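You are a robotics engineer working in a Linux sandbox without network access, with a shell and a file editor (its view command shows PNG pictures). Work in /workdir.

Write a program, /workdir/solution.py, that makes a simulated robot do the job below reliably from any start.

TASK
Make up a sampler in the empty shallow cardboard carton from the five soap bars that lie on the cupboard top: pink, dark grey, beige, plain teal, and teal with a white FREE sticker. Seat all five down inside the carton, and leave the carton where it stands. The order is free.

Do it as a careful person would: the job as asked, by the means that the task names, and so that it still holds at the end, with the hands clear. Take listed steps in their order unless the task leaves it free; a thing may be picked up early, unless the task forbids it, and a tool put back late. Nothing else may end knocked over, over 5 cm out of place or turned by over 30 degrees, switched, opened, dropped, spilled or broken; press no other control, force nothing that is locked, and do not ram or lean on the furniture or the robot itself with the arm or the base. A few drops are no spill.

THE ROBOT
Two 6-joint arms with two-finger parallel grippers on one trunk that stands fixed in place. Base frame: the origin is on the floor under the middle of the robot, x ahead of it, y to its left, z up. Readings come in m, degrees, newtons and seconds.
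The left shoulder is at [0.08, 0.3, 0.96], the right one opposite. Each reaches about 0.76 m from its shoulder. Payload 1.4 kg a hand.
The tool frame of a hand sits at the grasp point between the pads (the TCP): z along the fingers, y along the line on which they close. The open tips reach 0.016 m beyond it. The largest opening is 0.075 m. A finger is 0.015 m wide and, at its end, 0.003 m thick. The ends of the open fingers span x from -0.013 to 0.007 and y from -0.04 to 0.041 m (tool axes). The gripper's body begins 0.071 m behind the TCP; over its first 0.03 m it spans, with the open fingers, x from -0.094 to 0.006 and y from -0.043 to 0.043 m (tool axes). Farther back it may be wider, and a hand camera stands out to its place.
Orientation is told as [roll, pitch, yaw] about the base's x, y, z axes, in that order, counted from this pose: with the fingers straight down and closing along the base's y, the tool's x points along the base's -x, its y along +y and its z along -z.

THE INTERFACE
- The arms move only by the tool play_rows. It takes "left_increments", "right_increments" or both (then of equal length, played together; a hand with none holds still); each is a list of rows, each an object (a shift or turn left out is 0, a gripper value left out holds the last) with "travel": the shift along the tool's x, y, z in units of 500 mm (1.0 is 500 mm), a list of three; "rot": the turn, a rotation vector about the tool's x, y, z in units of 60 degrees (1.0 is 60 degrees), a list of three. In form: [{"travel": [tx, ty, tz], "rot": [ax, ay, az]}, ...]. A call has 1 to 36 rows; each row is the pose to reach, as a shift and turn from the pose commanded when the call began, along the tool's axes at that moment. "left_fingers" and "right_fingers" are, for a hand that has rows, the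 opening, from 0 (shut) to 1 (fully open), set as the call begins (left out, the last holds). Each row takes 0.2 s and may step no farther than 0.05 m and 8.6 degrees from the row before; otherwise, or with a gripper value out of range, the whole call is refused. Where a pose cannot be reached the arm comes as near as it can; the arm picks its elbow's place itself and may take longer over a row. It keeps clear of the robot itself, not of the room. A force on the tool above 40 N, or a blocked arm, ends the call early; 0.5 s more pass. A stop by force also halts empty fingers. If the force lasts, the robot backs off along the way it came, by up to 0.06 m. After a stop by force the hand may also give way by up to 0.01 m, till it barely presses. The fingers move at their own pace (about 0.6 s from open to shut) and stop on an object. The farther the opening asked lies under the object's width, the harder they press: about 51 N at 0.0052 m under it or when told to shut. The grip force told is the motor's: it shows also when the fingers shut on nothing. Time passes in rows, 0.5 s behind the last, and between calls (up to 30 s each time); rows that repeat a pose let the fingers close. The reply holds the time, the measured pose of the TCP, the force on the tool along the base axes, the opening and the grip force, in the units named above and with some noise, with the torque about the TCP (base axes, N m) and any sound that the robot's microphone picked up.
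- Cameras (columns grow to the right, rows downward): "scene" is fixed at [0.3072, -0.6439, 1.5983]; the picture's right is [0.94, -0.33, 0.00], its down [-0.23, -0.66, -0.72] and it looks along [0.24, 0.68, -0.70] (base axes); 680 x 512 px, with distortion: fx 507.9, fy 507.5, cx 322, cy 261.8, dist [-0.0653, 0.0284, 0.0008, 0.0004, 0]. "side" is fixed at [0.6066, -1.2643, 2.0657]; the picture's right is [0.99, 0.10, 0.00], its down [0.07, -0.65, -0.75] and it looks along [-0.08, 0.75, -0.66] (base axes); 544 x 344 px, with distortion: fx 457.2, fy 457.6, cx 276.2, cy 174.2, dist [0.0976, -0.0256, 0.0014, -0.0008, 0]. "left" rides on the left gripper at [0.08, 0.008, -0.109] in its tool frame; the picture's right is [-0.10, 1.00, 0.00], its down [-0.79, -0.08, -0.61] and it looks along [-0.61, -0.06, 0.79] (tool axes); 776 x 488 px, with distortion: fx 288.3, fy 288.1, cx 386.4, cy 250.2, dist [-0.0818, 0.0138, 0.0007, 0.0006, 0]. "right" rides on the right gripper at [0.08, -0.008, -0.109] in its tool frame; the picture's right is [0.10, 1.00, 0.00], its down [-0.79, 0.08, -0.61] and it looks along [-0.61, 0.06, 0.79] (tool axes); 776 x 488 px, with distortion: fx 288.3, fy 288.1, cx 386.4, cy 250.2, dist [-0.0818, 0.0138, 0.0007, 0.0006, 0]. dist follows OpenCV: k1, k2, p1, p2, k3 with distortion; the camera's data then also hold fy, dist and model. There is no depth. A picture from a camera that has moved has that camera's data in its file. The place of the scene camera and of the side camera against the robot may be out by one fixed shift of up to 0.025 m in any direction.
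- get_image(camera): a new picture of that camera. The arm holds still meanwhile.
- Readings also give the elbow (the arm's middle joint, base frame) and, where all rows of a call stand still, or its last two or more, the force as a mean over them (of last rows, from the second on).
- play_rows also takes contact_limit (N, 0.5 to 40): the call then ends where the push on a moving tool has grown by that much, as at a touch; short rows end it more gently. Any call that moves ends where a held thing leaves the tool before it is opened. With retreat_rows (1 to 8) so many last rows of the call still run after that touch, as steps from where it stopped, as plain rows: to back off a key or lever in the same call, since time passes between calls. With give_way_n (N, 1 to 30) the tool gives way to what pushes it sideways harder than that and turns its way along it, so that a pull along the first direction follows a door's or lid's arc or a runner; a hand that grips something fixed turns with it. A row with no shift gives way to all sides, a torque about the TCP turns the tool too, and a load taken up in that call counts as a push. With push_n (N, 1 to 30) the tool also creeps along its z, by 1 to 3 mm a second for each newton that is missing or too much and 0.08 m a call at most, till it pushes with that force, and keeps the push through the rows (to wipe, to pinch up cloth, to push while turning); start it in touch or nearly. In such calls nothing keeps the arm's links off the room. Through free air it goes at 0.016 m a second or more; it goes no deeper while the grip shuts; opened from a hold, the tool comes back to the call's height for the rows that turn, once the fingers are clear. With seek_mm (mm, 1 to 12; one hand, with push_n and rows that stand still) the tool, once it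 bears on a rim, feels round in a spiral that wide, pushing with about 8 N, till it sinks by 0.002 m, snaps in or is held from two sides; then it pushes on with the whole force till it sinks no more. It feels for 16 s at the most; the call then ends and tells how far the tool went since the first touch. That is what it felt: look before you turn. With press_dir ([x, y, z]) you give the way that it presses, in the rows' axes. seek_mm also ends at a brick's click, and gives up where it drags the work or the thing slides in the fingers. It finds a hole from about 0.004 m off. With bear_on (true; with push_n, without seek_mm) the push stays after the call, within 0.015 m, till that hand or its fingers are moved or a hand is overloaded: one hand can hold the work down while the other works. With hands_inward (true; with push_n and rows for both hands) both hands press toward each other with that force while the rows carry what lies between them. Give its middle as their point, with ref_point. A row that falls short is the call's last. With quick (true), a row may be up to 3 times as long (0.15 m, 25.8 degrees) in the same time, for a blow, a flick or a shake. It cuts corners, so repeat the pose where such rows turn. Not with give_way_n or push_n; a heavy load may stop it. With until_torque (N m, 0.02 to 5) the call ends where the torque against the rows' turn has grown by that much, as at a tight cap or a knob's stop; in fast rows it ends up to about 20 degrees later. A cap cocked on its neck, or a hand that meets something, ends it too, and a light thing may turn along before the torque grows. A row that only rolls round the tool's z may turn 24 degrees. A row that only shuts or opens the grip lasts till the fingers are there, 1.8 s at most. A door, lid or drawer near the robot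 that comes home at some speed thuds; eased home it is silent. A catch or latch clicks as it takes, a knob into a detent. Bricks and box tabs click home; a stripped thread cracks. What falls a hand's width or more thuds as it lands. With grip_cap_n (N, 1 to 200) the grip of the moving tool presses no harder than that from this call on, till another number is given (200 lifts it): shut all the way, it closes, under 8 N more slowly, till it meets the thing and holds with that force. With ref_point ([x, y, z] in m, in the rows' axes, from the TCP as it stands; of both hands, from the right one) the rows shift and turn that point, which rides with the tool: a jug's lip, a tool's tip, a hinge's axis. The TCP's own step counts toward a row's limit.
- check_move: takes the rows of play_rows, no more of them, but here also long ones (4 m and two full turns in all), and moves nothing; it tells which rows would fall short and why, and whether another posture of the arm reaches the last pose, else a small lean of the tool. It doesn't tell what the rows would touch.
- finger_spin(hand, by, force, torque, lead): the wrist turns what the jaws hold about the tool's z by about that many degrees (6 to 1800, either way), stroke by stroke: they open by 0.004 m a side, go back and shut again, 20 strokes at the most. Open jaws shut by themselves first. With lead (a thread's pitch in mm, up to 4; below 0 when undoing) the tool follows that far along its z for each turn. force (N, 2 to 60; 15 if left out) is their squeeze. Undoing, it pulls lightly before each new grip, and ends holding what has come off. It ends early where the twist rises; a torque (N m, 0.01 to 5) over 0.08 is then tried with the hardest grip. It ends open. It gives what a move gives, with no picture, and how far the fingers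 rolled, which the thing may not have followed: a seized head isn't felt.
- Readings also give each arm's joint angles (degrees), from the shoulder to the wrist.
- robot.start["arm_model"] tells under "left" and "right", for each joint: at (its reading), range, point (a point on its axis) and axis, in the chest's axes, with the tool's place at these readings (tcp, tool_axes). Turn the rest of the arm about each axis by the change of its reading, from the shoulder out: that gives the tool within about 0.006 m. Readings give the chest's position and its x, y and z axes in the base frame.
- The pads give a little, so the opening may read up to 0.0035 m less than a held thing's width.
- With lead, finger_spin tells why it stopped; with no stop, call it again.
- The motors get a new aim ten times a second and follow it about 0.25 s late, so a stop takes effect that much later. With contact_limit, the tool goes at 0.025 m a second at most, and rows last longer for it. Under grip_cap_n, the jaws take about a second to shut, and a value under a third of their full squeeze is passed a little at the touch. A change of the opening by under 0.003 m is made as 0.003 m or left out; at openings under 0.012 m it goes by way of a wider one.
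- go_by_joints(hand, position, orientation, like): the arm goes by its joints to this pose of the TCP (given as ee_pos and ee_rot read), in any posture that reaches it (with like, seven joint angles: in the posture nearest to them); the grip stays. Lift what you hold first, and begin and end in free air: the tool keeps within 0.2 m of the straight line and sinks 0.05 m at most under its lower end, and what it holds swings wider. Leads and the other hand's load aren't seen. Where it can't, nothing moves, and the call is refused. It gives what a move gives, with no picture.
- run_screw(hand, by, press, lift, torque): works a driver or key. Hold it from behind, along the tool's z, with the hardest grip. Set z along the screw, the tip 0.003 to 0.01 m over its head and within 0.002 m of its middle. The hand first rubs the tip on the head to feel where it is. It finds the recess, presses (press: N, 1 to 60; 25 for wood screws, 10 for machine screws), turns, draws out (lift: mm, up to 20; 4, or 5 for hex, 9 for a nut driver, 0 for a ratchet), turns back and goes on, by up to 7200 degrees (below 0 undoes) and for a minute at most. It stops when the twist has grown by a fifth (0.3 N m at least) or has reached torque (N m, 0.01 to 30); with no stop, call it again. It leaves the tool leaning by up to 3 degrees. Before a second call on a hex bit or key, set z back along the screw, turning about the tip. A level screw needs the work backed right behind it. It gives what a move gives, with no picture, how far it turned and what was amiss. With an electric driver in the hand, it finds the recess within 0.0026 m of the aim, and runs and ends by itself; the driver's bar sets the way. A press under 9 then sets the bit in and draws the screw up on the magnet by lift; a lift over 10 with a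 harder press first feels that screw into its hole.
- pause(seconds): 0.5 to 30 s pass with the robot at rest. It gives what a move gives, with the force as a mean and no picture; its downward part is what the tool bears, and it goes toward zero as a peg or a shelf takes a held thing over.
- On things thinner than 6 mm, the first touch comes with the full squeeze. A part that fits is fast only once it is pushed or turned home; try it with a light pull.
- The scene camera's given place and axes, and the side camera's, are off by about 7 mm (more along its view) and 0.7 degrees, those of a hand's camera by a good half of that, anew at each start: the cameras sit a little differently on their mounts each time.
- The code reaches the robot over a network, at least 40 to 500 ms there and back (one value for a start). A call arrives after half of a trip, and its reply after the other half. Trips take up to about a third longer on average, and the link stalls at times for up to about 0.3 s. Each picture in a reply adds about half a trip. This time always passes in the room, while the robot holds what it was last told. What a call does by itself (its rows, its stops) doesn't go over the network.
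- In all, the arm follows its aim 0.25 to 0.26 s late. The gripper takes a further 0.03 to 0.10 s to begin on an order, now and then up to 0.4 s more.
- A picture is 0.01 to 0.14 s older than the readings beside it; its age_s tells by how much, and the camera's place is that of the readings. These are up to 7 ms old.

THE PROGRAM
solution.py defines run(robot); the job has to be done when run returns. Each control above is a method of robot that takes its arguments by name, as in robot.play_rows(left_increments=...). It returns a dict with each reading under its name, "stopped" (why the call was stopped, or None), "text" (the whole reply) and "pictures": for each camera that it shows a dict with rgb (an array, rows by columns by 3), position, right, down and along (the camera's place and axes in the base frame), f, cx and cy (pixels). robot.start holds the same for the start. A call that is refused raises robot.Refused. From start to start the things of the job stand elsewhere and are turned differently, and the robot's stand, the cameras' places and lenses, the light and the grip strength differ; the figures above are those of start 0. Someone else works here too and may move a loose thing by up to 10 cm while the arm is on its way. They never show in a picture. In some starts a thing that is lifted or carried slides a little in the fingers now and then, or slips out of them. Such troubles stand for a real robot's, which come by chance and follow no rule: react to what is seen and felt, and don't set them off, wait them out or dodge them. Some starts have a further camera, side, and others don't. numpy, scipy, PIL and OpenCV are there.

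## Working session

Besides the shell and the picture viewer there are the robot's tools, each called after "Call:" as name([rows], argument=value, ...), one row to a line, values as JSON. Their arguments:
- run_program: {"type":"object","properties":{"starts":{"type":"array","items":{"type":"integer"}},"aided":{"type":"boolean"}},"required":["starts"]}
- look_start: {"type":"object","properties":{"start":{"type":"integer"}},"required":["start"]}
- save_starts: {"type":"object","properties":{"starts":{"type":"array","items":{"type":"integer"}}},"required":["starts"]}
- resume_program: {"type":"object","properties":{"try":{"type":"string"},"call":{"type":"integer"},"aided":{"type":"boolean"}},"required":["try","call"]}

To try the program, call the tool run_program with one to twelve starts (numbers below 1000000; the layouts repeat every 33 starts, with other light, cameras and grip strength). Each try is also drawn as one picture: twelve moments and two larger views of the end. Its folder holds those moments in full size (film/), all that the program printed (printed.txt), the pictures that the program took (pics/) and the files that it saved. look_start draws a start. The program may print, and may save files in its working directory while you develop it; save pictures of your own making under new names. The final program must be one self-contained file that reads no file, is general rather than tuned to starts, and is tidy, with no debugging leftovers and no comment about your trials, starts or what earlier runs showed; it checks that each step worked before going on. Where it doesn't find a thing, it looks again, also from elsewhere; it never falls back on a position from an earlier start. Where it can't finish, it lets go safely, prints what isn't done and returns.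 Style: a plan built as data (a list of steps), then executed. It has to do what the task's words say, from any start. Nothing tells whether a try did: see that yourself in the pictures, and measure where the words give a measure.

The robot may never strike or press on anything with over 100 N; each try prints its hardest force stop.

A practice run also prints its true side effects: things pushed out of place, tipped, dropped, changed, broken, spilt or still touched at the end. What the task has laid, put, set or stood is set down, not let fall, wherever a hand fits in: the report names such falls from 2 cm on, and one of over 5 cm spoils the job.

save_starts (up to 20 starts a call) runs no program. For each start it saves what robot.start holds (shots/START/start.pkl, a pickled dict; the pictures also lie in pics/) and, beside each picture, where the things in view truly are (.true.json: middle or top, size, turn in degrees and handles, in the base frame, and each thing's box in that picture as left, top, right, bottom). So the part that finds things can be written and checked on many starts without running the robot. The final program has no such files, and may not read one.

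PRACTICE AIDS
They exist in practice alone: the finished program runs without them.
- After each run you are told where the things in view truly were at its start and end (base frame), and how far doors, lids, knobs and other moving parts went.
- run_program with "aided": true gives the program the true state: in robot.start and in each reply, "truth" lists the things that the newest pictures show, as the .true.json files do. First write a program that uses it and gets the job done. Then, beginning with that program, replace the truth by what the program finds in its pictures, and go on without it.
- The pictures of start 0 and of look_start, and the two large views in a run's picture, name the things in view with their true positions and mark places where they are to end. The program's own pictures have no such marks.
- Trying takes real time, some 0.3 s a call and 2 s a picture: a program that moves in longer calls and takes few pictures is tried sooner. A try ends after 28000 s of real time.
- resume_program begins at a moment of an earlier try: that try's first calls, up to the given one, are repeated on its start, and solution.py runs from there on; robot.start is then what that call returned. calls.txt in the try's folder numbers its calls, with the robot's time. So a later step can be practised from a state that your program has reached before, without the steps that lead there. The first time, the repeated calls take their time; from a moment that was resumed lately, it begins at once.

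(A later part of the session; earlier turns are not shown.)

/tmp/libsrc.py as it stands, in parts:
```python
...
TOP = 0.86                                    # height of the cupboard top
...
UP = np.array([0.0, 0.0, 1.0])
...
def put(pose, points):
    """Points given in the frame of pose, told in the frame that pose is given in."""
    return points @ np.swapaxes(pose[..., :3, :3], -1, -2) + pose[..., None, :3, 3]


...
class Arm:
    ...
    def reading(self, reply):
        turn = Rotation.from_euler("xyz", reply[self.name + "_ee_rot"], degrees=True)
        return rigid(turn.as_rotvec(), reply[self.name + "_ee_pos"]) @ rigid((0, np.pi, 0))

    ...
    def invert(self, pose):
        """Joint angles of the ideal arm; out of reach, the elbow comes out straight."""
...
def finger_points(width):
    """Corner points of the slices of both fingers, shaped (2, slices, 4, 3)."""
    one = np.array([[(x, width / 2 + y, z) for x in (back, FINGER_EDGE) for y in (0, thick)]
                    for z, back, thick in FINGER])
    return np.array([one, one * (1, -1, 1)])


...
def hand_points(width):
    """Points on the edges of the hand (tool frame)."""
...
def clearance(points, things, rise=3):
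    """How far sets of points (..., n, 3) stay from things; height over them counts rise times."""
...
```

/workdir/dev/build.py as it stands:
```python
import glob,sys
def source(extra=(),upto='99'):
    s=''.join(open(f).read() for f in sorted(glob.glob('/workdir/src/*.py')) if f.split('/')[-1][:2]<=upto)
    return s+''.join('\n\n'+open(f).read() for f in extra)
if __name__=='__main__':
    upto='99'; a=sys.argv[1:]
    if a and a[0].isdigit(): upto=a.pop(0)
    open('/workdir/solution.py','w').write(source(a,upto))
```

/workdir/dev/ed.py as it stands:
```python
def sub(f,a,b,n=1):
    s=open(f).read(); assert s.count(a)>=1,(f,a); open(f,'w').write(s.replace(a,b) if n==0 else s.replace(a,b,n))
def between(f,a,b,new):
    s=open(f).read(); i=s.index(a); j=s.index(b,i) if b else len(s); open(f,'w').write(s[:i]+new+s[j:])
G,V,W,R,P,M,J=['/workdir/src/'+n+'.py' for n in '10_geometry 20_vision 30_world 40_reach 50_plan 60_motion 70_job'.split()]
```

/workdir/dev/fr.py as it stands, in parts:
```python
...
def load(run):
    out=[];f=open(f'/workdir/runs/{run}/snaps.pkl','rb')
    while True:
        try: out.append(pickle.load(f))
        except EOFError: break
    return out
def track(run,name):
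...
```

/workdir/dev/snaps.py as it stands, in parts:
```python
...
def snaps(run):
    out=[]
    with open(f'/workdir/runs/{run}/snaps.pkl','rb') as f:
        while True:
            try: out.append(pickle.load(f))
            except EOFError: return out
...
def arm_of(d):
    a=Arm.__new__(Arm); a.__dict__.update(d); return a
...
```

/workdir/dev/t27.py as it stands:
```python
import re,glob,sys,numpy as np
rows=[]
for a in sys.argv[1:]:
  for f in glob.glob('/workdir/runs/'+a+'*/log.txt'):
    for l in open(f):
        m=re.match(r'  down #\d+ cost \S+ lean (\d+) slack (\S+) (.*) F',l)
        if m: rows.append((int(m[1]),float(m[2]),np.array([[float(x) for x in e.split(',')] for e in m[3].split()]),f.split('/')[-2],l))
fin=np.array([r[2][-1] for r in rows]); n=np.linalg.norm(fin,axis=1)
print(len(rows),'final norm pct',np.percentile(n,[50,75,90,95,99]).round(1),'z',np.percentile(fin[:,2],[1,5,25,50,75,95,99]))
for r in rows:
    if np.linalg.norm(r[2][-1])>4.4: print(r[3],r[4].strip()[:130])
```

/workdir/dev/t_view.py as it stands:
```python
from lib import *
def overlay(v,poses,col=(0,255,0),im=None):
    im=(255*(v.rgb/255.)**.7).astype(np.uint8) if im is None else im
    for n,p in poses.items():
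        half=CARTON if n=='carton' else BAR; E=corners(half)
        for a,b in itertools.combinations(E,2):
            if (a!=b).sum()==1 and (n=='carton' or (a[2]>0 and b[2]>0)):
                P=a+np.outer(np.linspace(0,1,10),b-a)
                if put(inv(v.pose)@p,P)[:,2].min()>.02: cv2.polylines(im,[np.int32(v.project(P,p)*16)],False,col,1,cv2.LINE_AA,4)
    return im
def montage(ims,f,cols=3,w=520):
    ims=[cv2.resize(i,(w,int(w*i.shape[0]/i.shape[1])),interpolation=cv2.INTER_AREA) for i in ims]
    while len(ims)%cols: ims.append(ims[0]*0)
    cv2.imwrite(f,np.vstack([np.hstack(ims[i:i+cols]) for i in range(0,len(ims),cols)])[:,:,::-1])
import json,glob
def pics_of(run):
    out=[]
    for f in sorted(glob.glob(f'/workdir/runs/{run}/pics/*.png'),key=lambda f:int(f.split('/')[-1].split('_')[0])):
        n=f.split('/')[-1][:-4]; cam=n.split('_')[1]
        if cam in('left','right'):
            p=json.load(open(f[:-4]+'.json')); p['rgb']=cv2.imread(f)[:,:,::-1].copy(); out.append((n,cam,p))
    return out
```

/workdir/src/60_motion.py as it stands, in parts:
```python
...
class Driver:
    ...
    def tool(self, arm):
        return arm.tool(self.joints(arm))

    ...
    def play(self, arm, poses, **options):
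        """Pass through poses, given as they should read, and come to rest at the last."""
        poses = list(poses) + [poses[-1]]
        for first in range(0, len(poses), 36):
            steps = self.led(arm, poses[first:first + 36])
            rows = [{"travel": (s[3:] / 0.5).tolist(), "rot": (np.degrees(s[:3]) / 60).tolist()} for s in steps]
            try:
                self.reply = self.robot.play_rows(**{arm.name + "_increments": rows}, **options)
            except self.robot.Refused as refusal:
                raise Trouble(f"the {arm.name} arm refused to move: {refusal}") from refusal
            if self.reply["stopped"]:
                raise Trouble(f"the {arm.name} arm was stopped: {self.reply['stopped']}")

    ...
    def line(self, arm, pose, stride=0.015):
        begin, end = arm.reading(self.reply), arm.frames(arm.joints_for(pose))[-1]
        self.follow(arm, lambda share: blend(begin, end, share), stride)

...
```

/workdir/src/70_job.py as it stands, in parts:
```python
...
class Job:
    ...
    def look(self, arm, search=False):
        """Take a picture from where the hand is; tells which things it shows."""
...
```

Call:
run_program(starts=[100,105,106,107,108,109,111,112,113,119,122,99], aided=true)

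```text
start 100: the program ran to its end; ended at 293 s after 179 calls; force stops 0; side effects: none; picture: runs/032_start100/film.png
truly, at the start (base frame, m): soap bar middle [0.512, 0.26, 0.87], turned -177.0 degrees; soap carton middle [0.556, 0.073, 0.891], turned 22.0 degrees; soap bar middle [0.549, -0.297, 0.87], turned 13.0 degrees; soap bar middle [0.518, 0.374, 0.87], turned -15.0 degrees; soap bar middle [0.681, 0.368, 0.87], turned -26.0 degrees; stickered soap bar middle [0.527, -0.132, 0.87], turned 12.0 degrees; right cupboard door middle [0.431, -0.374, 0.67], turned to 0.0 degrees (shut 0.0, open 108.0); kitchen scale tare button middle [0.514, -0.515, 0.879], slid to -0.0 (shut 0.0, open 0.002); kitchen scale middle [0.6, -0.46, 0.869], turned -90.0 degrees; rubber stamp middle [0.802, -0.3, 0.899], turned -90.0 degrees
truly, at the end (base frame, m): soap bar middle [0.488, 0.037, 0.874], turned 112.0 degrees; soap carton middle [0.556, 0.073, 0.891], turned 22.0 degrees; soap bar middle [0.59, 0.088, 0.895], turned 84.0 degrees; soap bar middle [0.638, 0.104, 0.874], turned -66.0 degrees; soap bar middle [0.565, 0.068, 0.874], turned -67.0 degrees; stickered soap bar middle [0.5, 0.051, 0.895], turned 82.0 degrees; kitchen scale tare button middle [0.514, -0.515, 0.879], slid to -0.0 (shut 0.0, open 0.002); kitchen scale middle [0.6, -0.46, 0.869], turned -90.0 degrees
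truly, parts that move: right cupboard door turns from 0 (shut) to 108 (open) degrees: 0 at the start, 0 to 0 on the way, 0 at the end; kitchen scale tare button slides from 0 (shut) to 2 (open) mm: -0 at the start, -0 to -0 on the way, -0 at the end; left cupboard door turns from 0 (shut) to 108 (open) degrees: 0 at the start, 0 to 0 on the way, 0 at the end
All five bars are seated in the carton.

start 105: the program ran to its end; ended at 612 s after 301 calls; force stops 0; side effects: none; picture: runs/032_start105/film.png
truly, at the start (base frame, m): soap bar middle [0.45, 0.247, 0.87], turned 88.0 degrees; soap carton middle [0.575, 0.009, 0.891], turned 7.0 degrees; soap bar middle [0.591, -0.351, 0.87], turned -144.0 degrees; soap bar middle [0.451, 0.367, 0.87], turned 6.0 degrees; soap bar middle [0.692, 0.307, 0.87], turned 44.0 degrees; stickered soap bar middle [0.463, -0.206, 0.87], turned 89.0 degrees; right cupboard door middle [0.381, -0.424, 0.67], turned to 0.0 degrees (shut 0.0, open 108.0); kitchen scale middle [0.55, -0.51, 0.869], turned -90.0 degrees; kitchen scale tare button middle [0.464, -0.565, 0.879], slid to -0.0 (shut 0.0, open 0.002); left cupboard door middle [0.381, 0.124, 0.67], turned to 0.0 degrees (shut 0.0, open 108.0); rubber stamp middle [0.752, -0.35, 0.899], turned -90.0 degrees
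truly, at the end (base frame, m): soap bar middle [0.663, 0.018, 0.874], turned 96.0 degrees; soap carton middle [0.575, 0.009, 0.891], turned 7.0 degrees; soap bar middle [0.515, 0.002, 0.895], turned -68.0 degrees; soap bar middle [0.518, -0.006, 0.874], turned -83.0 degrees; soap bar middle [0.619, 0.014, 0.895], turned -52.0 degrees; stickered soap bar middle [0.598, 0.016, 0.874], turned 96.0 degrees; kitchen scale tare button middle [0.464, -0.565, 0.879], slid to -0.0 (shut 0.0, open 0.002); kitchen scale middle [0.55, -0.51, 0.869], turned -90.0 degrees; right cupboard door middle [0.381, -0.424, 0.67], turned to 0.0 degrees (shut 0.0, open 108.0)
truly, parts that move: right cupboard door turns from 0 (shut) to 108 (open) degrees: 0 at the start, 0 to 0 on the way, 0 at the end; kitchen scale tare button slides from 0 (shut) to 2 (open) mm: -0 at the start, -0 to -0 on the way, -0 at the end; left cupboard door turns from 0 (shut) to 108 (open) degrees: 0 at the start, 0 to 0 on the way, 0 at the end
Planning anew: the left arm was stopped: stopped in row 3 (left hand): the held thing left the tool; the commanded pose is now the measured one.
All five bars are seated in the carton.

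start 106: the program ran to its end; ended at 375 s after 180 calls; force stops 0; side effects: none; picture: runs/032_start106/film.png
truly, at the start (base frame, m): soap bar middle [0.441, 0.267, 0.87], turned -129.0 degrees; soap carton middle [0.507, 0.04, 0.891], turned 169.0 degrees; soap bar middle [0.453, -0.273, 0.87], turned -23.0 degrees; soap bar middle [0.419, 0.411, 0.87], turned -30.0 degrees; soap bar middle [0.623, 0.347, 0.87], turned 159.0 degrees; stickered soap bar middle [0.403, -0.134, 0.87], turned -165.0 degrees; right cupboard door middle [0.331, -0.374, 0.67], turned to 0.0 degrees (shut 0.0, open 108.0); kitchen scale tare button middle [0.414, -0.515, 0.879], slid to -0.0 (shut 0.0, open 0.002); left cupboard door middle [0.331, 0.174, 0.67], turned to 0.0 degrees (shut 0.0, open 108.0); kitchen scale middle [0.5, -0.46, 0.869], turned -90.0 degrees; rubber stamp middle [0.702, -0.3, 0.899], turned -90.0 degrees
truly, at the end (base frame, m): soap bar middle [0.506, 0.04, 0.874], turned 77.0 degrees; soap carton middle [0.507, 0.04, 0.891], turned 169.0 degrees; soap bar middle [0.594, 0.032, 0.874], turned 78.0 degrees; soap bar middle [0.565, 0.046, 0.895], turned -11.0 degrees; soap bar middle [0.455, 0.05, 0.895], turned 94.0 degrees; stickered soap bar middle [0.425, 0.059, 0.874], turned -102.0 degrees; kitchen scale tare button middle [0.414, -0.515, 0.879], slid to -0.0 (shut 0.0, open 0.002); kitchen scale middle [0.5, -0.46, 0.869], turned -90.0 degrees; right cupboard door middle [0.331, -0.374, 0.67], turned to 0.0 degrees (shut 0.0, open 108.0)
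truly, parts that move: right cupboard door turns from 0 (shut) to 108 (open) degrees: 0 at the start, 0 to 0 on the way, 0 at the end; kitchen scale tare button slides from 0 (shut) to 2 (open) mm: -0 at the start, -0 to -0 on the way, -0 at the end; left cupboard door turns from 0 (shut) to 108 (open) degrees: 0 at the start, 0 to 0 on the way, 0 at the end
All five bars are seated in the carton.

start 107: the program ran to its end; ended at 307 s after 194 calls; force stops 0; side effects: none; picture: runs/032_start107/film.png
truly, at the start (base frame, m): soap bar middle [0.497, 0.145, 0.87], turned -5.0 degrees; soap carton middle [0.5, -0.04, 0.891], turned -90.0 degrees; soap bar middle [0.459, -0.397, 0.87], turned 38.0 degrees; soap bar middle [0.446, 0.28, 0.87], turned -19.0 degrees; soap bar middle [0.657, 0.07, 0.87], turned 124.0 degrees; stickered soap bar middle [0.508, -0.25, 0.87], turned 72.0 degrees; right cupboard door middle [0.381, -0.474, 0.67], turned to 0.0 degrees (shut 0.0, open 108.0); kitchen scale middle [0.55, -0.56, 0.869], turned -90.0 degrees; left cupboard door middle [0.381, 0.074, 0.67], turned to 0.0 degrees (shut 0.0, open 108.0); kitchen scale tare button middle [0.464, -0.615, 0.879], slid to -0.0 (shut 0.0, open 0.002); rubber stamp middle [0.752, -0.4, 0.899], turned -90.0 degrees
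truly, at the end (base frame, m): soap bar middle [0.507, -0.003, 0.895], turned 1.0 degrees; soap carton middle [0.5, -0.04, 0.891], turned -90.0 degrees; soap bar middle [0.509, -0.124, 0.874], turned 0.0 degrees; soap bar middle [0.507, -0.041, 0.874], turned 0.0 degrees; soap bar middle [0.509, -0.096, 0.895], turned -179.0 degrees; stickered soap bar middle [0.509, 0.043, 0.874], turned 0.0 degrees; kitchen scale tare button middle [0.464, -0.615, 0.879], slid to -0.0 (shut 0.0, open 0.002); kitchen scale middle [0.55, -0.56, 0.869], turned -90.0 degrees; right cupboard door middle [0.381, -0.474, 0.67], turned to 0.0 degrees (shut 0.0, open 108.0)
truly, parts that move: right cupboard door turns from 0 (shut) to 108 (open) degrees: 0 at the start, 0 to 0 on the way, 0 at the end; left cupboard door turns from 0 (shut) to 108 (open) degrees: 0 at the start, 0 to 0 on the way, 0 at the end; kitchen scale tare button slides from 0 (shut) to 2 (open) mm: -0 at the start, -0 to -0 on the way, -0 at the end
All five bars are seated in the carton.

start 108: the program ran to its end; ended at 467 s after 251 calls; force stops 0; side effects: none; picture: runs/032_start108/film.png
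truly, at the start (base frame, m): soap bar middle [0.47, 0.17, 0.87], turned 0.0 degrees; soap carton middle [0.573, -0.05, 0.891], turned 38.0 degrees; soap bar middle [0.52, -0.386, 0.87], turned -24.0 degrees; soap bar middle [0.466, 0.281, 0.87], turned -76.0 degrees; soap bar middle [0.689, 0.24, 0.87], turned -67.0 degrees; stickered soap bar middle [0.499, -0.267, 0.87], turned 176.0 degrees; right cupboard door middle [0.381, -0.474, 0.67], turned to 0.0 degrees (shut 0.0, open 108.0); kitchen scale middle [0.55, -0.56, 0.869], turned -90.0 degrees; left cupboard door middle [0.381, 0.074, 0.67], turned to 0.0 degrees (shut 0.0, open 108.0); kitchen scale tare button middle [0.464, -0.615, 0.879], slid to -0.0 (shut 0.0, open 0.002); rubber stamp middle [0.752, -0.4, 0.899], turned -90.0 degrees
truly, at the end (base frame, m): soap bar middle [0.525, -0.093, 0.874], turned -52.0 degrees; soap carton middle [0.575, -0.053, 0.891], turned 38.0 degrees; soap bar middle [0.591, -0.047, 0.874], turned -52.0 degrees; soap bar middle [0.647, -0.005, 0.874], turned -52.0 degrees; soap bar middle [0.52, -0.095, 0.895], turned -67.0 degrees; stickered soap bar middle [0.63, -0.031, 0.895], turned -143.0 degrees; kitchen scale tare button middle [0.464, -0.615, 0.879], slid to -0.0 (shut 0.0, open 0.002); kitchen scale middle [0.55, -0.56, 0.869], turned -90.0 degrees; right cupboard door middle [0.381, -0.474, 0.67], turned to 0.0 degrees (shut 0.0, open 108.0)
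truly, parts that move: right cupboard door turns from 0 (shut) to 108 (open) degrees: 0 at the start, 0 to 0 on the way, 0 at the end; left cupboard door turns from 0 (shut) to 108 (open) degrees: 0 at the start, 0 to 0 on the way, 0 at the end; kitchen scale tare button slides from 0 (shut) to 2 (open) mm: -0 at the start, -0 to -0 on the way, -0 at the end
Planning anew: the left arm was stopped: stopped in row 8 (left hand): the held thing left the tool; the commanded pose is now the measured one.
All five bars are seated in the carton.

start 109: the program ran to its end; ended at 319 s after 187 calls; force stops 0; side effects: none; picture: runs/032_start109/film.png
truly, at the start (base frame, m): soap bar middle [0.47, 0.27, 0.87], turned 0.0 degrees; soap carton middle [0.504, 0.089, 0.891], turned 151.0 degrees; soap bar middle [0.428, -0.273, 0.87], turned -101.0 degrees; soap bar middle [0.474, 0.366, 0.87], turned -170.0 degrees; soap bar middle [0.692, 0.328, 0.87], turned -171.0 degrees; stickered soap bar middle [0.46, -0.106, 0.87], turned -6.0 degrees; right cupboard door middle [0.381, -0.374, 0.67], turned to 0.0 degrees (shut 0.0, open 108.0); kitchen scale tare button middle [0.464, -0.515, 0.879], slid to -0.0 (shut 0.0, open 0.002); kitchen scale middle [0.55, -0.46, 0.869], turned -90.0 degrees; rubber stamp middle [0.752, -0.3, 0.899], turned -90.0 degrees
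truly, at the end (base frame, m): soap bar middle [0.45, 0.118, 0.895], turned 76.0 degrees; soap carton middle [0.504, 0.089, 0.891], turned 151.0 degrees; soap bar middle [0.507, 0.095, 0.874], turned -118.0 degrees; soap bar middle [0.578, 0.048, 0.874], turned -118.0 degrees; soap bar middle [0.561, 0.078, 0.895], turned 152.0 degrees; stickered soap bar middle [0.431, 0.133, 0.874], turned 61.0 degrees; kitchen scale tare button middle [0.464, -0.515, 0.879], slid to -0.0 (shut 0.0, open 0.002); kitchen scale middle [0.55, -0.46, 0.869], turned -90.0 degrees; right cupboard door middle [0.381, -0.374, 0.67], turned to 0.0 degrees (shut 0.0, open 108.0)
truly, parts that move: right cupboard door turns from 0 (shut) to 108 (open) degrees: 0 at the start, 0 to 0 on the way, 0 at the end; kitchen scale tare button slides from 0 (shut) to 2 (open) mm: -0 at the start, -0 to -0 on the way, -0 at the end; left cupboard door turns from 0 (shut) to 108 (open) degrees: 0 at the start, 0 to 0 on the way, 0 at the end
All five bars are seated in the carton.

start 111: the program ran to its end; ended at 356 s after 189 calls; force stops 0; side effects: none; picture: runs/032_start111/film.png
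truly, at the start (base frame, m): soap bar middle [0.439, 0.201, 0.87], turned 162.0 degrees; soap carton middle [0.564, 0.012, 0.891], turned 169.0 degrees; soap bar middle [0.546, -0.308, 0.87], turned 100.0 degrees; soap bar middle [0.456, 0.338, 0.87], turned 56.0 degrees; soap bar middle [0.63, 0.202, 0.87], turned -50.0 degrees; stickered soap bar middle [0.457, -0.184, 0.87], turned -172.0 degrees; right cupboard door middle [0.381, -0.424, 0.67], turned to 0.0 degrees (shut 0.0, open 108.0); kitchen scale middle [0.55, -0.51, 0.869], turned -90.0 degrees; kitchen scale tare button middle [0.464, -0.565, 0.879], slid to -0.0 (shut 0.0, open 0.002); left cupboard door middle [0.381, 0.124, 0.67], turned to 0.0 degrees (shut 0.0, open 108.0); rubber stamp middle [0.752, -0.35, 0.899], turned -90.0 degrees
truly, at the end (base frame, m): soap bar middle [0.583, 0.014, 0.874], turned 79.0 degrees; soap carton middle [0.564, 0.012, 0.891], turned 169.0 degrees; soap bar middle [0.497, 0.03, 0.874], turned -86.0 degrees; soap bar middle [0.625, 0.015, 0.895], turned -11.0 degrees; soap bar middle [0.502, 0.023, 0.895], turned -101.0 degrees; stickered soap bar middle [0.652, 0.006, 0.874], turned -102.0 degrees; kitchen scale tare button middle [0.464, -0.565, 0.879], slid to -0.0 (shut 0.0, open 0.002); kitchen scale middle [0.55, -0.51, 0.869], turned -90.0 degrees; right cupboard door middle [0.381, -0.424, 0.67], turned to 0.0 degrees (shut 0.0, open 108.0)
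truly, parts that move: right cupboard door turns from 0 (shut) to 108 (open) degrees: 0 at the start, 0 to 0 on the way, 0 at the end; kitchen scale tare button slides from 0 (shut) to 2 (open) mm: -0 at the start, -0 to -0 on the way, -0 at the end; left cupboard door turns from 0 (shut) to 108 (open) degrees: 0 at the start, 0 to 0 on the way, 0 at the end
All five bars are seated in the carton.

start 112: the program ran to its end; ended at 378 s after 203 calls; force stops 0; side effects: none; picture: runs/032_start112/film.png
truly, at the start (base frame, m): soap bar middle [0.479, 0.225, 0.87], turned 41.0 degrees; soap carton middle [0.577, 0.005, 0.891], turned -20.0 degrees; soap bar middle [0.612, -0.348, 0.87], turned 30.0 degrees; soap bar middle [0.451, 0.346, 0.87], turned 15.0 degrees; soap bar middle [0.724, 0.204, 0.87], turned -81.0 degrees; stickered soap bar middle [0.451, -0.2, 0.87], turned 115.0 degrees; right cupboard door middle [0.381, -0.424, 0.67], turned to 0.0 degrees (shut 0.0, open 108.0); kitchen scale middle [0.55, -0.51, 0.869], turned -90.0 degrees; kitchen scale tare button middle [0.464, -0.565, 0.879], slid to -0.0 (shut 0.0, open 0.002); left cupboard door middle [0.381, 0.124, 0.67], turned to 0.0 degrees (shut 0.0, open 108.0); rubber stamp middle [0.752, -0.35, 0.899], turned -90.0 degrees
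truly, at the end (base frame, m): soap bar middle [0.586, 0.01, 0.874], turned 70.0 degrees; soap carton middle [0.577, 0.005, 0.891], turned -20.0 degrees; soap bar middle [0.512, 0.03, 0.874], turned 70.0 degrees; soap bar middle [0.635, 0.002, 0.895], turned -5.0 degrees; soap bar middle [0.523, 0.017, 0.895], turned -94.0 degrees; stickered soap bar middle [0.665, -0.017, 0.874], turned -111.0 degrees; kitchen scale tare button middle [0.464, -0.565, 0.879], slid to -0.0 (shut 0.0, open 0.002); kitchen scale middle [0.55, -0.51, 0.869], turned -90.0 degrees; right cupboard door middle [0.381, -0.424, 0.67], turned to 0.0 degrees (shut 0.0, open 108.0)
truly, parts that move: right cupboard door turns from 0 (shut) to 108 (open) degrees: 0 at the start, 0 to 0 on the way, 0 at the end; kitchen scale tare button slides from 0 (shut) to 2 (open) mm: -0 at the start, -0 to -0 on the way, -0 at the end; left cupboard door turns from 0 (shut) to 108 (open) degrees: 0 at the start, 0 to 0 on the way, 0 at the end
All five bars are seated in the carton.

start 113: the program ran to its end; ended at 850 s after 373 calls; force stops 1, the hardest at 40 N; side effects: none; picture: runs/032_start113/film.png
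truly, at the start (base frame, m): soap bar middle [0.536, 0.222, 0.87], turned 71.0 degrees; soap carton middle [0.5, 0.01, 0.891], turned -90.0 degrees; soap bar middle [0.521, -0.318, 0.87], turned 4.0 degrees; soap bar middle [0.557, 0.343, 0.87], turned 179.0 degrees; soap bar middle [0.665, 0.165, 0.87], turned 84.0 degrees; stickered soap bar middle [0.468, -0.211, 0.87], turned -154.0 degrees; right cupboard door middle [0.381, -0.424, 0.67], turned to 0.0 degrees (shut 0.0, open 108.0); kitchen scale middle [0.55, -0.51, 0.869], turned -90.0 degrees; left cupboard door middle [0.381, 0.124, 0.67], turned to 0.0 degrees (shut 0.0, open 108.0); rubber stamp middle [0.752, -0.35, 0.899], turned -90.0 degrees
truly, at the end (base frame, m): soap bar middle [0.508, -0.073, 0.874], turned -1.0 degrees; soap carton middle [0.5, 0.01, 0.891], turned -90.0 degrees; soap bar middle [0.509, 0.01, 0.874], turned 0.0 degrees; soap bar middle [0.509, 0.093, 0.874], turned -180.0 degrees; soap bar middle [0.501, 0.06, 0.895], turned 90.0 degrees; stickered soap bar middle [0.504, -0.049, 0.895], turned -166.0 degrees; kitchen scale tare button middle [0.464, -0.565, 0.879], slid to -0.0 (shut 0.0, open 0.002); kitchen scale middle [0.55, -0.51, 0.869], turned -90.0 degrees; right cupboard door middle [0.381, -0.424, 0.67], turned to 0.0 degrees (shut 0.0, open 108.0)
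truly, parts that move: right cupboard door turns from 0 (shut) to 108 (open) degrees: 0 at the start, 0 to 0 on the way, 0 at the end; left cupboard door turns from 0 (shut) to 108 (open) degrees: 0 at the start, 0 to 0 on the way, 0 at the end; kitchen scale tare button slides from 0 (shut) to 2 (open) mm: -0 at the start, -0 to -0 on the way, -0 at the end
Planning anew: the left arm was stopped: stopped in row 3 (left hand): the held thing left the tool; the commanded pose is now the measured one.
Planning anew: the left arm was stopped: stopped in row 4 (left hand): the held thing left the tool; the commanded pose is now the measured one.
Planning anew: the left arm was stopped: stopped in row 3 (left hand): the held thing left the tool; the commanded pose is now the measured one.
Planning anew: the left arm was stopped: stopped in row 2 (left hand): the force on the tool passed its limit at 40 N (the readings are from after the stop); the commanded pose is now the measured one.
All five bars are seated in the carton.

start 119: the program ran to its end; ended at 568 s after 289 calls; force stops 0; side effects: none; picture: runs/032_start119/film.png
truly, at the start (base frame, m): soap bar middle [0.455, 0.172, 0.87], turned 166.0 degrees; soap carton middle [0.541, -0.032, 0.891], turned 43.0 degrees; soap bar middle [0.486, -0.336, 0.87], turned -167.0 degrees; soap bar middle [0.447, 0.303, 0.87], turned -36.0 degrees; soap bar middle [0.652, 0.203, 0.87], turned 105.0 degrees; stickered soap bar middle [0.48, -0.25, 0.87], turned 0.0 degrees; right cupboard door middle [0.381, -0.474, 0.67], turned to 0.0 degrees (shut 0.0, open 108.0); kitchen scale middle [0.55, -0.56, 0.869], turned -90.0 degrees; left cupboard door middle [0.381, 0.074, 0.67],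 turned to 0.0 degrees (shut 0.0, open 108.0); rubber stamp middle [0.752, -0.4, 0.899], turned -90.0 degrees
truly, at the end (base frame, m): soap bar middle [0.476, -0.086, 0.874], turned 134.0 degrees; soap carton middle [0.541, -0.032, 0.891], turned 43.0 degrees; soap bar middle [0.552, -0.036, 0.874], turned 134.0 degrees; soap bar middle [0.61, 0.019, 0.874], turned -46.0 degrees; soap bar middle [0.49, -0.082, 0.895], turned 119.0 degrees; stickered soap bar middle [0.586, -0.014, 0.895], turned 29.0 degrees; kitchen scale tare button middle [0.464, -0.615, 0.879], slid to -0.0 (shut 0.0, open 0.002); kitchen scale middle [0.55, -0.56, 0.869], turned -90.0 degrees; right cupboard door middle [0.381, -0.474, 0.67], turned to 0.0 degrees (shut 0.0, open 108.0)
truly, parts that move: right cupboard door turns from 0 (shut) to 108 (open) degrees: 0 at the start, 0 to 0 on the way, 0 at the end; left cupboard door turns from 0 (shut) to 108 (open) degrees: 0 at the start, 0 to 0 on the way, 0 at the end; kitchen scale tare button slides from 0 (shut) to 2 (open) mm: -0 at the start, -0 to -0 on the way, -0 at the end
Planning anew: the right arm was stopped: stopped in row 4 (right hand): the held thing left the tool; the commanded pose is now the measured one.
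Planning anew: the right arm was stopped: stopped in row 5 (right hand): the held thing left the tool; the commanded pose is now the measured one.
All five bars are seated in the carton.

start 122: the program ran to its end; ended at 360 s after 202 calls; force stops 0; side effects: none; picture: runs/032_start122/film.png
truly, at the start (base frame, m): soap bar middle [0.386, 0.2, 0.87], turned 176.0 degrees; soap carton middle [0.522, -0.026, 0.891], turned -100.0 degrees; soap bar middle [0.544, -0.333, 0.87], turned -49.0 degrees; soap bar middle [0.549, 0.3, 0.87], turned -111.0 degrees; soap bar middle [0.666, 0.209, 0.87], turned -76.0 degrees; stickered soap bar middle [0.427, -0.252, 0.87], turned -83.0 degrees; right cupboard door middle [0.331, -0.424, 0.67], turned to 0.0 degrees (shut 0.0, open 108.0); left cupboard door middle [0.331, 0.124, 0.67], turned to 0.0 degrees (shut 0.0, open 108.0); kitchen scale tare button middle [0.414, -0.565, 0.879], slid to -0.0 (shut 0.0, open 0.002); kitchen scale middle [0.5, -0.51, 0.869], turned -90.0 degrees; rubber stamp middle [0.702, -0.35, 0.899], turned -90.0 degrees
truly, at the end (base frame, m): soap bar middle [0.516, -0.112, 0.874], turned 170.0 degrees; soap carton middle [0.522, -0.026, 0.891], turned -100.0 degrees; soap bar middle [0.532, -0.027, 0.874], turned -10.0 degrees; soap bar middle [0.544, 0.054, 0.874], turned 170.0 degrees; soap bar middle [0.533, 0.027, 0.895], turned -85.0 degrees; stickered soap bar middle [0.514, -0.086, 0.895], turned 5.0 degrees; kitchen scale tare button middle [0.414, -0.565, 0.879], slid to -0.0 (shut 0.0, open 0.002); kitchen scale middle [0.5, -0.51, 0.869], turned -90.0 degrees; right cupboard door middle [0.331, -0.424, 0.67], turned to 0.0 degrees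 (shut 0.0, open 108.0)
truly, parts that move: right cupboard door turns from 0 (shut) to 108 (open) degrees: 0 at the start, 0 to 0 on the way, 0 at the end; left cupboard door turns from 0 (shut) to 108 (open) degrees: 0 at the start, 0 to 0 on the way, 0 at the end; kitchen scale tare button slides from 0 (shut) to 2 (open) mm: -0 at the start, -0 to -0 on the way, -0 at the end
All five bars are seated in the carton.

start 99: the program ran to its end; ended at 1014 s after 586 calls; force stops 0; side effects: none; picture: runs/032_start99/film.png
truly, at the start (base frame, m): soap bar middle [0.476, 0.223, 0.87], turned 94.0 degrees; soap carton middle [0.67, 0.019, 0.891], turned 8.0 degrees; soap bar middle [0.494, -0.327, 0.87], turned -94.0 degrees; soap bar middle [0.586, 0.347, 0.87], turned 12.0 degrees; soap bar middle [0.726, 0.278, 0.87], turned -88.0 degrees; stickered soap bar middle [0.606, -0.298, 0.87], turned 69.0 degrees; right cupboard door middle [0.431, -0.424, 0.67], turned to 0.0 degrees (shut 0.0, open 108.0); left cupboard door middle [0.431, 0.124, 0.67], turned to 0.0 degrees (shut 0.0, open 108.0); kitchen scale tare button middle [0.514, -0.565, 0.879], slid to -0.0 (shut 0.0, open 0.002); kitchen scale middle [0.6, -0.51, 0.869], turned -90.0 degrees; rubber stamp middle [0.802, -0.35, 0.899], turned -90.0 degrees
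truly, at the end (base frame, m): soap bar middle [0.69, 0.023, 0.874], turned 98.0 degrees; soap carton middle [0.671, 0.019, 0.891], turned 8.0 degrees; soap bar middle [0.622, 0.005, 0.874], turned -82.0 degrees; soap bar middle [0.759, 0.044, 0.874], turned -77.0 degrees; soap bar middle [0.628, 0.011, 0.895], turned -68.0 degrees; stickered soap bar middle [0.706, 0.023, 0.895], turned -80.0 degrees; kitchen scale tare button middle [0.514, -0.565, 0.879], slid to -0.0 (shut 0.0, open 0.002); kitchen scale middle [0.6, -0.51, 0.869], turned -90.0 degrees; right cupboard door middle [0.431, -0.424, 0.67], turned to 0.0 degrees (shut 0.0, open 108.0)
truly, parts that move: right cupboard door turns from 0 (shut) to 108 (open) degrees: 0 at the start, 0 to 0 on the way, 0 at the end; left cupboard door turns from 0 (shut) to 108 (open) degrees: 0 at the start, 0 to 0 on the way, 0 at the end; kitchen scale tare button slides from 0 (shut) to 2 (open) mm: -0 at the start, -0 to -0 on the way, -0 at the end
Planning anew: the left arm was stopped: stopped in row 1 (left hand): the held thing left the tool; the commanded pose is now the measured one.
Planning anew: the beige bar has moved.
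Planning anew: the beige bar did not slide.
Planning anew: the left arm was stopped: stopped in row 5 (left hand): the held thing left the tool; the commanded pose is now the measured one.
All five bars are seated in the carton.
```

```bash
cd /workdir; grep -E 'STEP|DROP|HUNT|SURVEY|TROUBLE|END|Error' runs/032_start113/log.txt | cut -c1-220; grep -B14 -A3 'force on the tool' runs/032_start113/log.txt | cut -c1-220; python3 dev/t27.py 032_
```

```text
SURVEY #28 93s cpb ctpb ctpb ctpb ctpb ctpsd ctpsd csd csd ct ctsd cts c(488,13,890|90) t(653,169,870|84) p(524,226,870|71) s(457,-208,871|-154) d(510,-315,871|5) b(544,347,871|179)
STEP #28 t=237 c:pin:L(26,0)>0(-82,-7,90)
STEP #59 t=305 c:dar:R(37,0)>0(0,-7,90)
STEP #90 t=364 c:bei:L(26,0)>0(82,-7,90)
  TROUBLE #104 Trouble the left arm was stopped: stopped in row 3 (left hand): the held thing left the tool; the commanded pose is no w 0.0000
SURVEY #133 32s ctbpd ctb ctbpd ct ctbpd ctpds ctpds cps cs ct ctpds ctbpds c(488,14,890|90) t(652,169,870|84) b(539,348,871|180) p(496,-71,874|-0) d(496,13,874|0) s(457,-208,871|-154)
STEP #133 t=480 c:bei:L(37,0)>0(82,-7,90)
STEP #159 t=539 c:sti:R(37,0)>1(-62,0,105)
STEP #191 t=587 s:pla:L([34,36],[-48,34])>T(179,-136,20)
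STEP #216 t=631 c:pla:L(46,18)>1(47,0,0)
  TROUBLE #230 Trouble the left arm was stopped: stopped in row 4 (left hand): the held thing left the tool; the commanded pose is no w 0.0000
SURVEY #260 20s ctbs ctb ctsd ct ctbs ctbs cbsd c c c cs cbsd c(487,14,890|90) t(601,191,870|109) b(495,97,874|-179) s(491,-46,896|-165) d(495,13,874|0) p(495,-70,874|-0)
STEP #260 t=717 c:pla:L(46,0)>1(47,0,0)
  TROUBLE #275 Trouble the left arm was stopped: stopped in row 3 (left hand): the held thing left the tool; the commanded pose is no w 0.0000
SURVEY #304 21s ctbs ctb ct ct ctbs ctbs cbsd c c c cs cbsd c(487,14,890|90) t(597,191,870|110) b(495,97,874|-179) s(490,-46,896|-165) d(495,14,874|1) p(495,-70,874|-0)
STEP #304 t=817 c:pla:L(37,0)>1(47,0,0)
  TROUBLE #314 Trouble the left arm was stopped: stopped in row 2 (left hand): the force on the tool passed its limit at 40 N (the re w 0.0750
SURVEY #342 22s ctbs ctb ct ct ctbs ctbs cbsd c c c cs cbsd c(486,14,890|90) t(594,190,870|110) b(495,97,874|-179) s(490,-46,896|-165) d(495,14,874|1) p(494,-70,874|-0)
STEP #342 t=914 c:pla:L(37,18)>1(47,0,180)
END #373 t=964
SURVEY #260 20s ctbs ctb ctsd ct ctbs ctbs cbsd c c c cs cbsd c(487,14,890|90) t(601,191,870|109) b(495,97,874|-179) s(491,-46,896|-165) d(495,13,874|0) p(495,-70,874|-0)
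PLAN #260 1s c:pla:L(46,0)>1(47,0,0)
STEP #260 t=717 c:pla:L(46,0)>1(47,0,0)
  look #264 c3.4 t2.0 wob 3.3
  look #268 c3.1 t1.4 wob 2.2
  down #273 cost 0.0 lean 46 slack 0.33 0,1,3 1,1,1 -1,0,-3 0,0,-4 -2,0,0 F [ 0.   0.1 -2. ]
  up w 0.0605  
  TROUBLE #275 Trouble the left arm was stopped: stopped in row 3 (left hand): the held thing left the tool; the commanded pose is no w 0.0000
SURVEY #304 21s ctbs ctb ct ct ctbs ctbs cbsd c c c cs cbsd c(487,14,890|90) t(597,191,870|110) b(495,97,874|-179) s(490,-46,896|-165) d(495,14,874|1) p(495,-70,874|-0)
PLAN #304 2s c:pla:L(37,0)>1(47,0,0)
STEP #304 t=817 c:pla:L(37,0)>1(47,0,0)
  look #308 c1.6 t2.0 wob 2.4
  look #311 c2.1 t1.2 wob 2.6
  down #314 cost 0.1 lean 37 slack 0.11 -1,0,-3 4,1,3 F [-7.3  0.8 -1.2]
  TROUBLE #314 Trouble the left arm was stopped: stopped in row 2 (left hand): the force on the tool passed its limit at 40 N (the re w 0.0750
SURVEY #342 22s ctbs ctb ct ct ctbs ctbs cbsd c c c cs cbsd c(486,14,890|90) t(594,190,870|110) b(495,97,874|-179) s(490,-46,896|-165) d(495,14,874|1) p(494,-70,874|-0)
PLAN #342 1s c:pla:L(37,18)>1(47,0,180)
STEP #342 t=914 c:pla:L(37,18)>1(47,0,180)
156 final norm pct [1.4 1.5 2.4 3.2 4.5] z [-3. -2. -1.  0.  0.  1.  3.]
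032_start112 down #70 cost 0.4 lean 46 slack 0.07 2,0,0 -1,-2,1 1,2,-2 -1,-2,-3 1,2,10 -2,-2,-7 F [ -8.4 -12.4  -1.4]
032_start113 down #314 cost 0.1 lean 37 slack 0.11 -1,0,-3 4,1,3 F [-7.3  0.8 -1.2]
```

```bash
cd /workdir; grep -E 'STEP|DROP|HUNT|SURVEY|TROUBLE|END|Error' runs/032_start99/log.txt | cut -c1-220
```

```text
SURVEY #28 133s cstpb cpb ctpb ctb ctpb ctd cstd cd csd cst csd csp c(668,14,890|7) s(599,-302,870|68) t(728,272,870|-89) d(486,-329,871|-95) p(478,221,871|94) b(589,343,871|11)
STEP #28 t=196 c:pin:L(46,0)>0(-41,-0,90)
  TROUBLE #41 Trouble the left arm was stopped: stopped in row 1 (left hand): the held thing left the tool; the commanded pose is no w 0.0000
SURVEY #70 36s ctspb cpb ctpb ctb ctpb ctdpb ctsd cd csd cts ctsd ctspb c(669,15,890|7) t(729,273,870|-89) s(601,-301,870|68) d(489,-329,871|-95) p(477,221,871|94) b(590,344,871|11)
STEP #70 t=309 c:bei:L(46,0)>0(-41,0,90)
STEP #104 t=373 s:bei:R([-30,-4],[39,6])>0(7,-1,92)
STEP #127 t=413 s:bei:R([-30,-4],[29,4])>0(26,-4,91)
  TROUBLE #129 Outdated the beige bar has moved w 0.0750
STEP #131 t=427 s:bei:L([-30,-5],[39,6])>0(46,3,93)
STEP #150 t=456 s:bei:L([-30,-4],[38,10])>0(83,5,90)
STEP #171 t=482 s:bei:L([-40,24],[10,6])>0(90,10,89)
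  TROUBLE #192 Outdated the beige bar did not slide w 0.0746
STEP #194 t=511 s:bei:R([-39,26],[11,3])>0(93,8,89)
STEP #214 t=539 c:pin:L(46,18)>0(-47,-7,90)
STEP #244 t=581 s:pin:L([-30,-3],[11,1])>0(-35,-7,90)
STEP #262 t=605 s:pin:R([-29,-11],[37,14])>0(9,-0,91)
STEP #281 t=632 s:pin:R([-30,-4],[11,1])>0(16,-1,91)
STEP #301 t=650 s:pin:R([-29,-10],[11,4])>0(22,1,90)
STEP #319 t=670 c:dar:R(0,0)>T(-217,-192,133)
STEP #347 t=707 c:dar:L(46,18)>0(-53,-7,90)
STEP #381 t=748 c:sti:R(26,18)>T(-188,-195,133)
STEP #416 t=795 c:sti:L(46,35)>1(17,0,120)
  TROUBLE #431 Trouble the left arm was stopped: stopped in row 5 (left hand): the held thing left the tool; the commanded pose is no w 0.0000
SURVEY #459 23s cptdbs cpdb cptd cptdb cptdb cptdbs cptdbs cpdbs cps cptdb cptdbs cptdbs c(671,15,890|7) p(690,19,874|97) t(730,273,870|-89) d(622,2,874|-82) b(759,39,874|-79) s(495,-186,871|-44)
STEP #459 t=882 c:sti:L(46,18)>1(-47,-7,90)
STEP #487 t=923 s:pla:L([29,40],[-89,-2])>T(28,245,120)
STEP #509 t=949 s:sti:R([-29,-11],[37,13])>1(-2,-2,90)
STEP #532 t=981 s:sti:R([-28,-11],[36,17])>1(37,2,89)
STEP #552 t=1004 c:pla:L(46,35)>1(-44,0,105)
END #586 t=1049
```

```bash
cd /workdir/dev; cat > t28.py <<'E'
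from fr import *
np.set_printoptions(precision=1,suppress=True,linewidth=220)
run,name,a,b=sys.argv[1],sys.argv[2],int(sys.argv[3]),int(sys.argv[4])
for t in track(run,name):
    if a<=t['call']<=b: print(t['call'],len(t['path'])-1,'meas',t['m'][:3,3]*1000,'cmd-meas',(t['cmd']-t['m'])[:3,3]*1000,'q',np.degrees(t['qm']),'F',np.array(t['F']),(t['stop'] or '')[:50])
for s in load(run):
    if s['kind']=='truth' and a<=s['call']<=b and s['truth']: print(s['call'],[(t['name'],t['centre'],t['yaw']) for t in s['truth'] if 'soap' in t['name']][:6])
E
python3 t28.py 032_start113 left 304 318; grep -n '^31[2-5]\|^ *31[2-5]' ../runs/032_start113/calls.txt | cut -c1-300
```

```text
306 24 meas [584.2 192.5 953.8] cmd-meas [-6.   1.9 40.3] q [-4.6 53.1 36.6 70.4 34.8 55.7] F [-10.1   0.7  -3.7] 
307 2 meas [584.1 192.7 960.9] cmd-meas [-8.2  3.3 48.4] q [-4.6 52.4 36.5 70.6 34.9 55.9] F [-9.1  0.  -4.6] 
309 3 meas [591.6 190.7 939.1] cmd-meas [-6.5  2.6 35.3] q [-4.6 53.2 40.1 65.8 35.2 55.8] F [-9.3  0.3 -2. ] 
310 3 meas [597.9 189.7 927.3] cmd-meas [-4.6  2.9 35.9] q [-4.7 55.1 39.3 64.6 35.1 56. ] F [-8.8  0.4 -1.5] 
312 2 meas [596.6 189.4 916.2] cmd-meas [-3.2  2.8 39.3] q [-4.7 55.5 41.  63.4 35.1 55.8] F [-7.7  0.6 -2.2] 
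313 3 meas [610.4 188.  901.8] cmd-meas [-6.5  2.7 36.5] q [-4.8 60.4 35.1 63.8 35.1 55.9] F [-8.7  0.9 -1.7] 
314 2 meas [609.4 186.7 887.7] cmd-meas [-6.9  2.7 33.9] q [-4.9 61.2 36.5 62.5 35.1 55.8] F [-7.3  0.8 -1.2] stopped in row 2 (left hand): the force on the too
315 7 meas [580.  194.9 960.5] cmd-meas [-8.3  2.8 47.7] q [-4.3 52.1 36.9 71.5 35.1 56.3] F [ 0.7 -1.5 -1.6] 
316 23 meas [ 316.6  397.2 1109.3] cmd-meas [-18.8   0.7  22.8] q [ 26.1 -18.6  95.5  65.2  11.3   9. ] F [1.3 0.8 2.2] 
317 2 meas [ 316.5  397.2 1109.2] cmd-meas [-18.7   0.7  22.9] q [ 26.2 -18.6  95.5  65.2  11.3   9. ] F [1.2 0.3 2. ] 
318 10 meas [ 438.8  296.9 1061.2] cmd-meas [-13.9  -1.2  27. ] q [ 0.9  9.7 77.  65.6  1.9 -4.4] F [0.7 0.6 1.4] 
304 [('soap bar', [0.508, -0.073, 0.874], -1.0), ('soap carton', [0.5, 0.01, 0.891], -90.0), ('soap bar', [0.509, 0.01, 0.874], 0.0), ('soap bar', [0.509, 0.093, 0.874], -180.0), ('soap bar', [0.61, 0.186, 0.87], 109.0), ('stickered soap bar', [0.504, -0.049, 0.895], -166.0)]
308 [('soap bar', [0.508, -0.073, 0.874], -1.0), ('soap carton', [0.5, 0.01, 0.891], -90.0), ('soap bar', [0.509, 0.01, 0.874], 0.0), ('soap bar', [0.509, 0.093, 0.874], -180.0), ('soap bar', [0.61, 0.186, 0.87], 109.0), ('stickered soap bar', [0.504, -0.049, 0.895], -166.0)]
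311 [('soap bar', [0.508, -0.073, 0.874], -1.0), ('soap carton', [0.5, 0.01, 0.891], -90.0), ('soap bar', [0.509, 0.01, 0.874], 0.0), ('soap bar', [0.509, 0.093, 0.874], -180.0), ('soap bar', [0.61, 0.186, 0.87], 109.0), ('stickered soap bar', [0.504, -0.049, 0.895], -166.0)]
312:312 708.7 s play_rows
313:313 710.2 s play_rows
314:314 711.5 s play_rows
315:315 713.9 s play_rows
```

```bash
cd /workdir/dev; cat > t29.py <<'E'
from snaps import *
np.set_printoptions(precision=1,suppress=True,linewidth=220)
run,name,a,b=sys.argv[1],sys.argv[2],int(sys.argv[3]),int(sys.argv[4])
S=snaps(run); look=None
for s in S:
    if s['kind']=='look': look=s
    if s['kind']=='rows' and a<=s['call']<=b and look and name+'_increments' in s['args']:
        arm=arm_of(look['arm']); r=s['reply']; t=arm.tool(arm.invert(arm.reading(r))); P=put(t,hand_points(round(r[name+'_width'],3))); tips=put(t,finger_points(r[name+'_width']))
        print(s['call'],t[:3,3]*1000,'z',t[:3,2]*10,'y',t[:3,1]*10,'low fingers',(tips[...,2].min((1,2))-TOP)*1000,'clear',{n:round(float(clearance(P,{n:p}))*1000) for n,p in look['after'].items()},'F',np.array(r[name+'_force']),[np.array(x['travel'])*500 for x in s['args'][name+'_increments']][-1])
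E
python3 t29.py 032_start113 left 309 314; python3 t29.py 032_start113 left 268 273; python3 snaps.py 032_start113 308 311; ls ../runs/032_start113/film
```

```text
309 [577.5 193.8 930.8] z [ 2.  -5.7 -7.9] y [9.4 3.3 0. ] low fingers [53.9 53.8] clear {'carton': 21, 'plain teal': 50, 'beige': 50, 'stickered teal': 50, 'dark grey': 50, 'pink': 50} F [-9.3  0.3 -2. ] [19.   5.3 30.3]
310 [583.7 192.8 918.9] z [ 2.1 -5.7 -7.9] y [9.4 3.3 0.1] low fingers [42.1 41.7] clear {'carton': 19, 'plain teal': 50, 'beige': 50, 'stickered teal': 50, 'dark grey': 50, 'pink': 50} F [-8.8  0.4 -1.5] [ 4.8  6.9 11. ]
312 [582.3 192.5 907.8] z [ 1.9 -5.7 -8. ] y [ 9.4  3.3 -0.1] low fingers [30.4 31.2] clear {'carton': 19, 'plain teal': 28, 'beige': 40, 'stickered teal': 50, 'dark grey': 50, 'pink': 50} F [-7.7  0.6 -2.2] [ 4.8 -0.4  6.1]
313 [595.9 191.1 893.1] z [ 2.  -5.7 -8. ] y [ 9.4  3.3 -0. ] low fingers [16.1 16.1] clear {'carton': 17, 'plain teal': 7, 'beige': 35, 'stickered teal': 50, 'dark grey': 50, 'pink': 50} F [-8.7  0.9 -1.7] [ 7.2  8.6 16.8]
314 [594.7 189.8 879.1] z [ 1.9 -5.7 -8. ] y [ 9.4  3.3 -0.2] low fingers [1.5 2.7] clear {'carton': 16, 'plain teal': 5, 'beige': 33, 'stickered teal': 50, 'dark grey': 50, 'pink': 50} F [-7.3  0.8 -1.2] [10.4 -2.4 13.1]
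269 [597.2 191.1 913.6] z [ 2.4 -6.8 -6.9] y [9.4 3.3 0. ] low fingers [37.6 37.4] clear {'carton': 17, 'plain teal': 49, 'beige': 44, 'stickered teal': 50, 'dark grey': 50, 'pink': 50} F [ 6.2 -0.1  1.1] [5.1 1.8 3. ]
270 [600.8 190.6 891. ] z [ 2.4 -6.8 -6.9] y [ 9.4  3.3 -0. ] low fingers [14.7 15. ] clear {'carton': 17, 'plain teal': 6, 'beige': 34, 'stickered teal': 50, 'dark grey': 50, 'pink': 50} F [-3.4 -0.4 -0.3] [24.7 -0.3 24.6]
271 [599.3 190.2 876.6] z [ 2.3 -6.8 -7. ] y [ 9.4  3.3 -0.1] low fingers [0.  0.9] clear {'carton': 16, 'plain teal': 4, 'beige': 33, 'stickered teal': 50, 'dark grey': 50, 'pink': 50} F [1.2 0.5 1.1] [ 8.2 -0.   7.9]
272 [600.2 189.7 876.3] z [ 2.3 -6.8 -6.9] y [ 9.4  3.3 -0.1] low fingers [-0.1  0.4] clear {'carton': 16, 'plain teal': 5, 'beige': 33, 'stickered teal': 50, 'dark grey': 50, 'pink': 50} F [3.5 0.5 0.4] [-7.9  1.3 -5.3]
273 [598.7 189.6 879.8] z [ 2.3 -6.8 -6.9] y [ 9.4  3.3 -0. ] low fingers [3.5 3.9] clear {'carton': 16, 'plain teal': 4, 'beige': 33, 'stickered teal': 50, 'dark grey': 50, 'pink': 50} F [ 0.   0.1 -2. ] [-8.1  1.  -7. ]
00_0s.png
01_28s.png
02_89s.png
03_113s.png
04_148s.png
05_184s.png
06_248s.png
07_338s.png
08_418s.png
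09_516s.png
10_695s.png
11_850s.png
```

```bash
cd /workdir/dev; grep -n 'line(' ../src/*.py; cat >> t27.py <<'E'
st=np.vstack([r[2][:3] for r in rows if len(r[2])>=3]); print('stage rms',np.sqrt((st**2).mean(0)).round(2),'z pct',np.percentile(st[:,2],[1,5,25,50,75,95,99]),'calls/down',np.mean([len(r[2]) for r in rows]).round(2))
E
python3 t27.py 032_ | tail -1;  python3 t27.py 031_ | tail -1
```

```text
../src/60_motion.py:79:    def line(self, arm, pose, stride=0.015):
../src/60_motion.py:88:            self.line(arm, blend(self.tool(arm), pose, share))
../src/60_motion.py:94:            self.line(arm, blend(begin, end, share))
../src/70_job.py:52:                self.drive.line(arm, hover(arm, tool[None], lack * UP, 0)[0][0])
stage rms [1.14 0.82 3.22] z pct [-10.36  -5.    -2.     0.     2.     5.     7.36] calls/down 4.37
stage rms [1.01 0.82 3.25] z pct [-9.   -5.   -1.    0.    2.    6.    8.19] calls/down 4.61
```

```bash
cd /workdir/dev; python3 - <<'E'
from ed import *
sub(M,'def line(self, arm, pose, stride=0.015):','def line(self, arm, pose, stride=0.005):')
sub(J,'lack * UP, 0)[0][0])','lack * UP, 0)[0][0], 0.015)')
E
python3 build.py logx.py
```

```text
(no output)
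```

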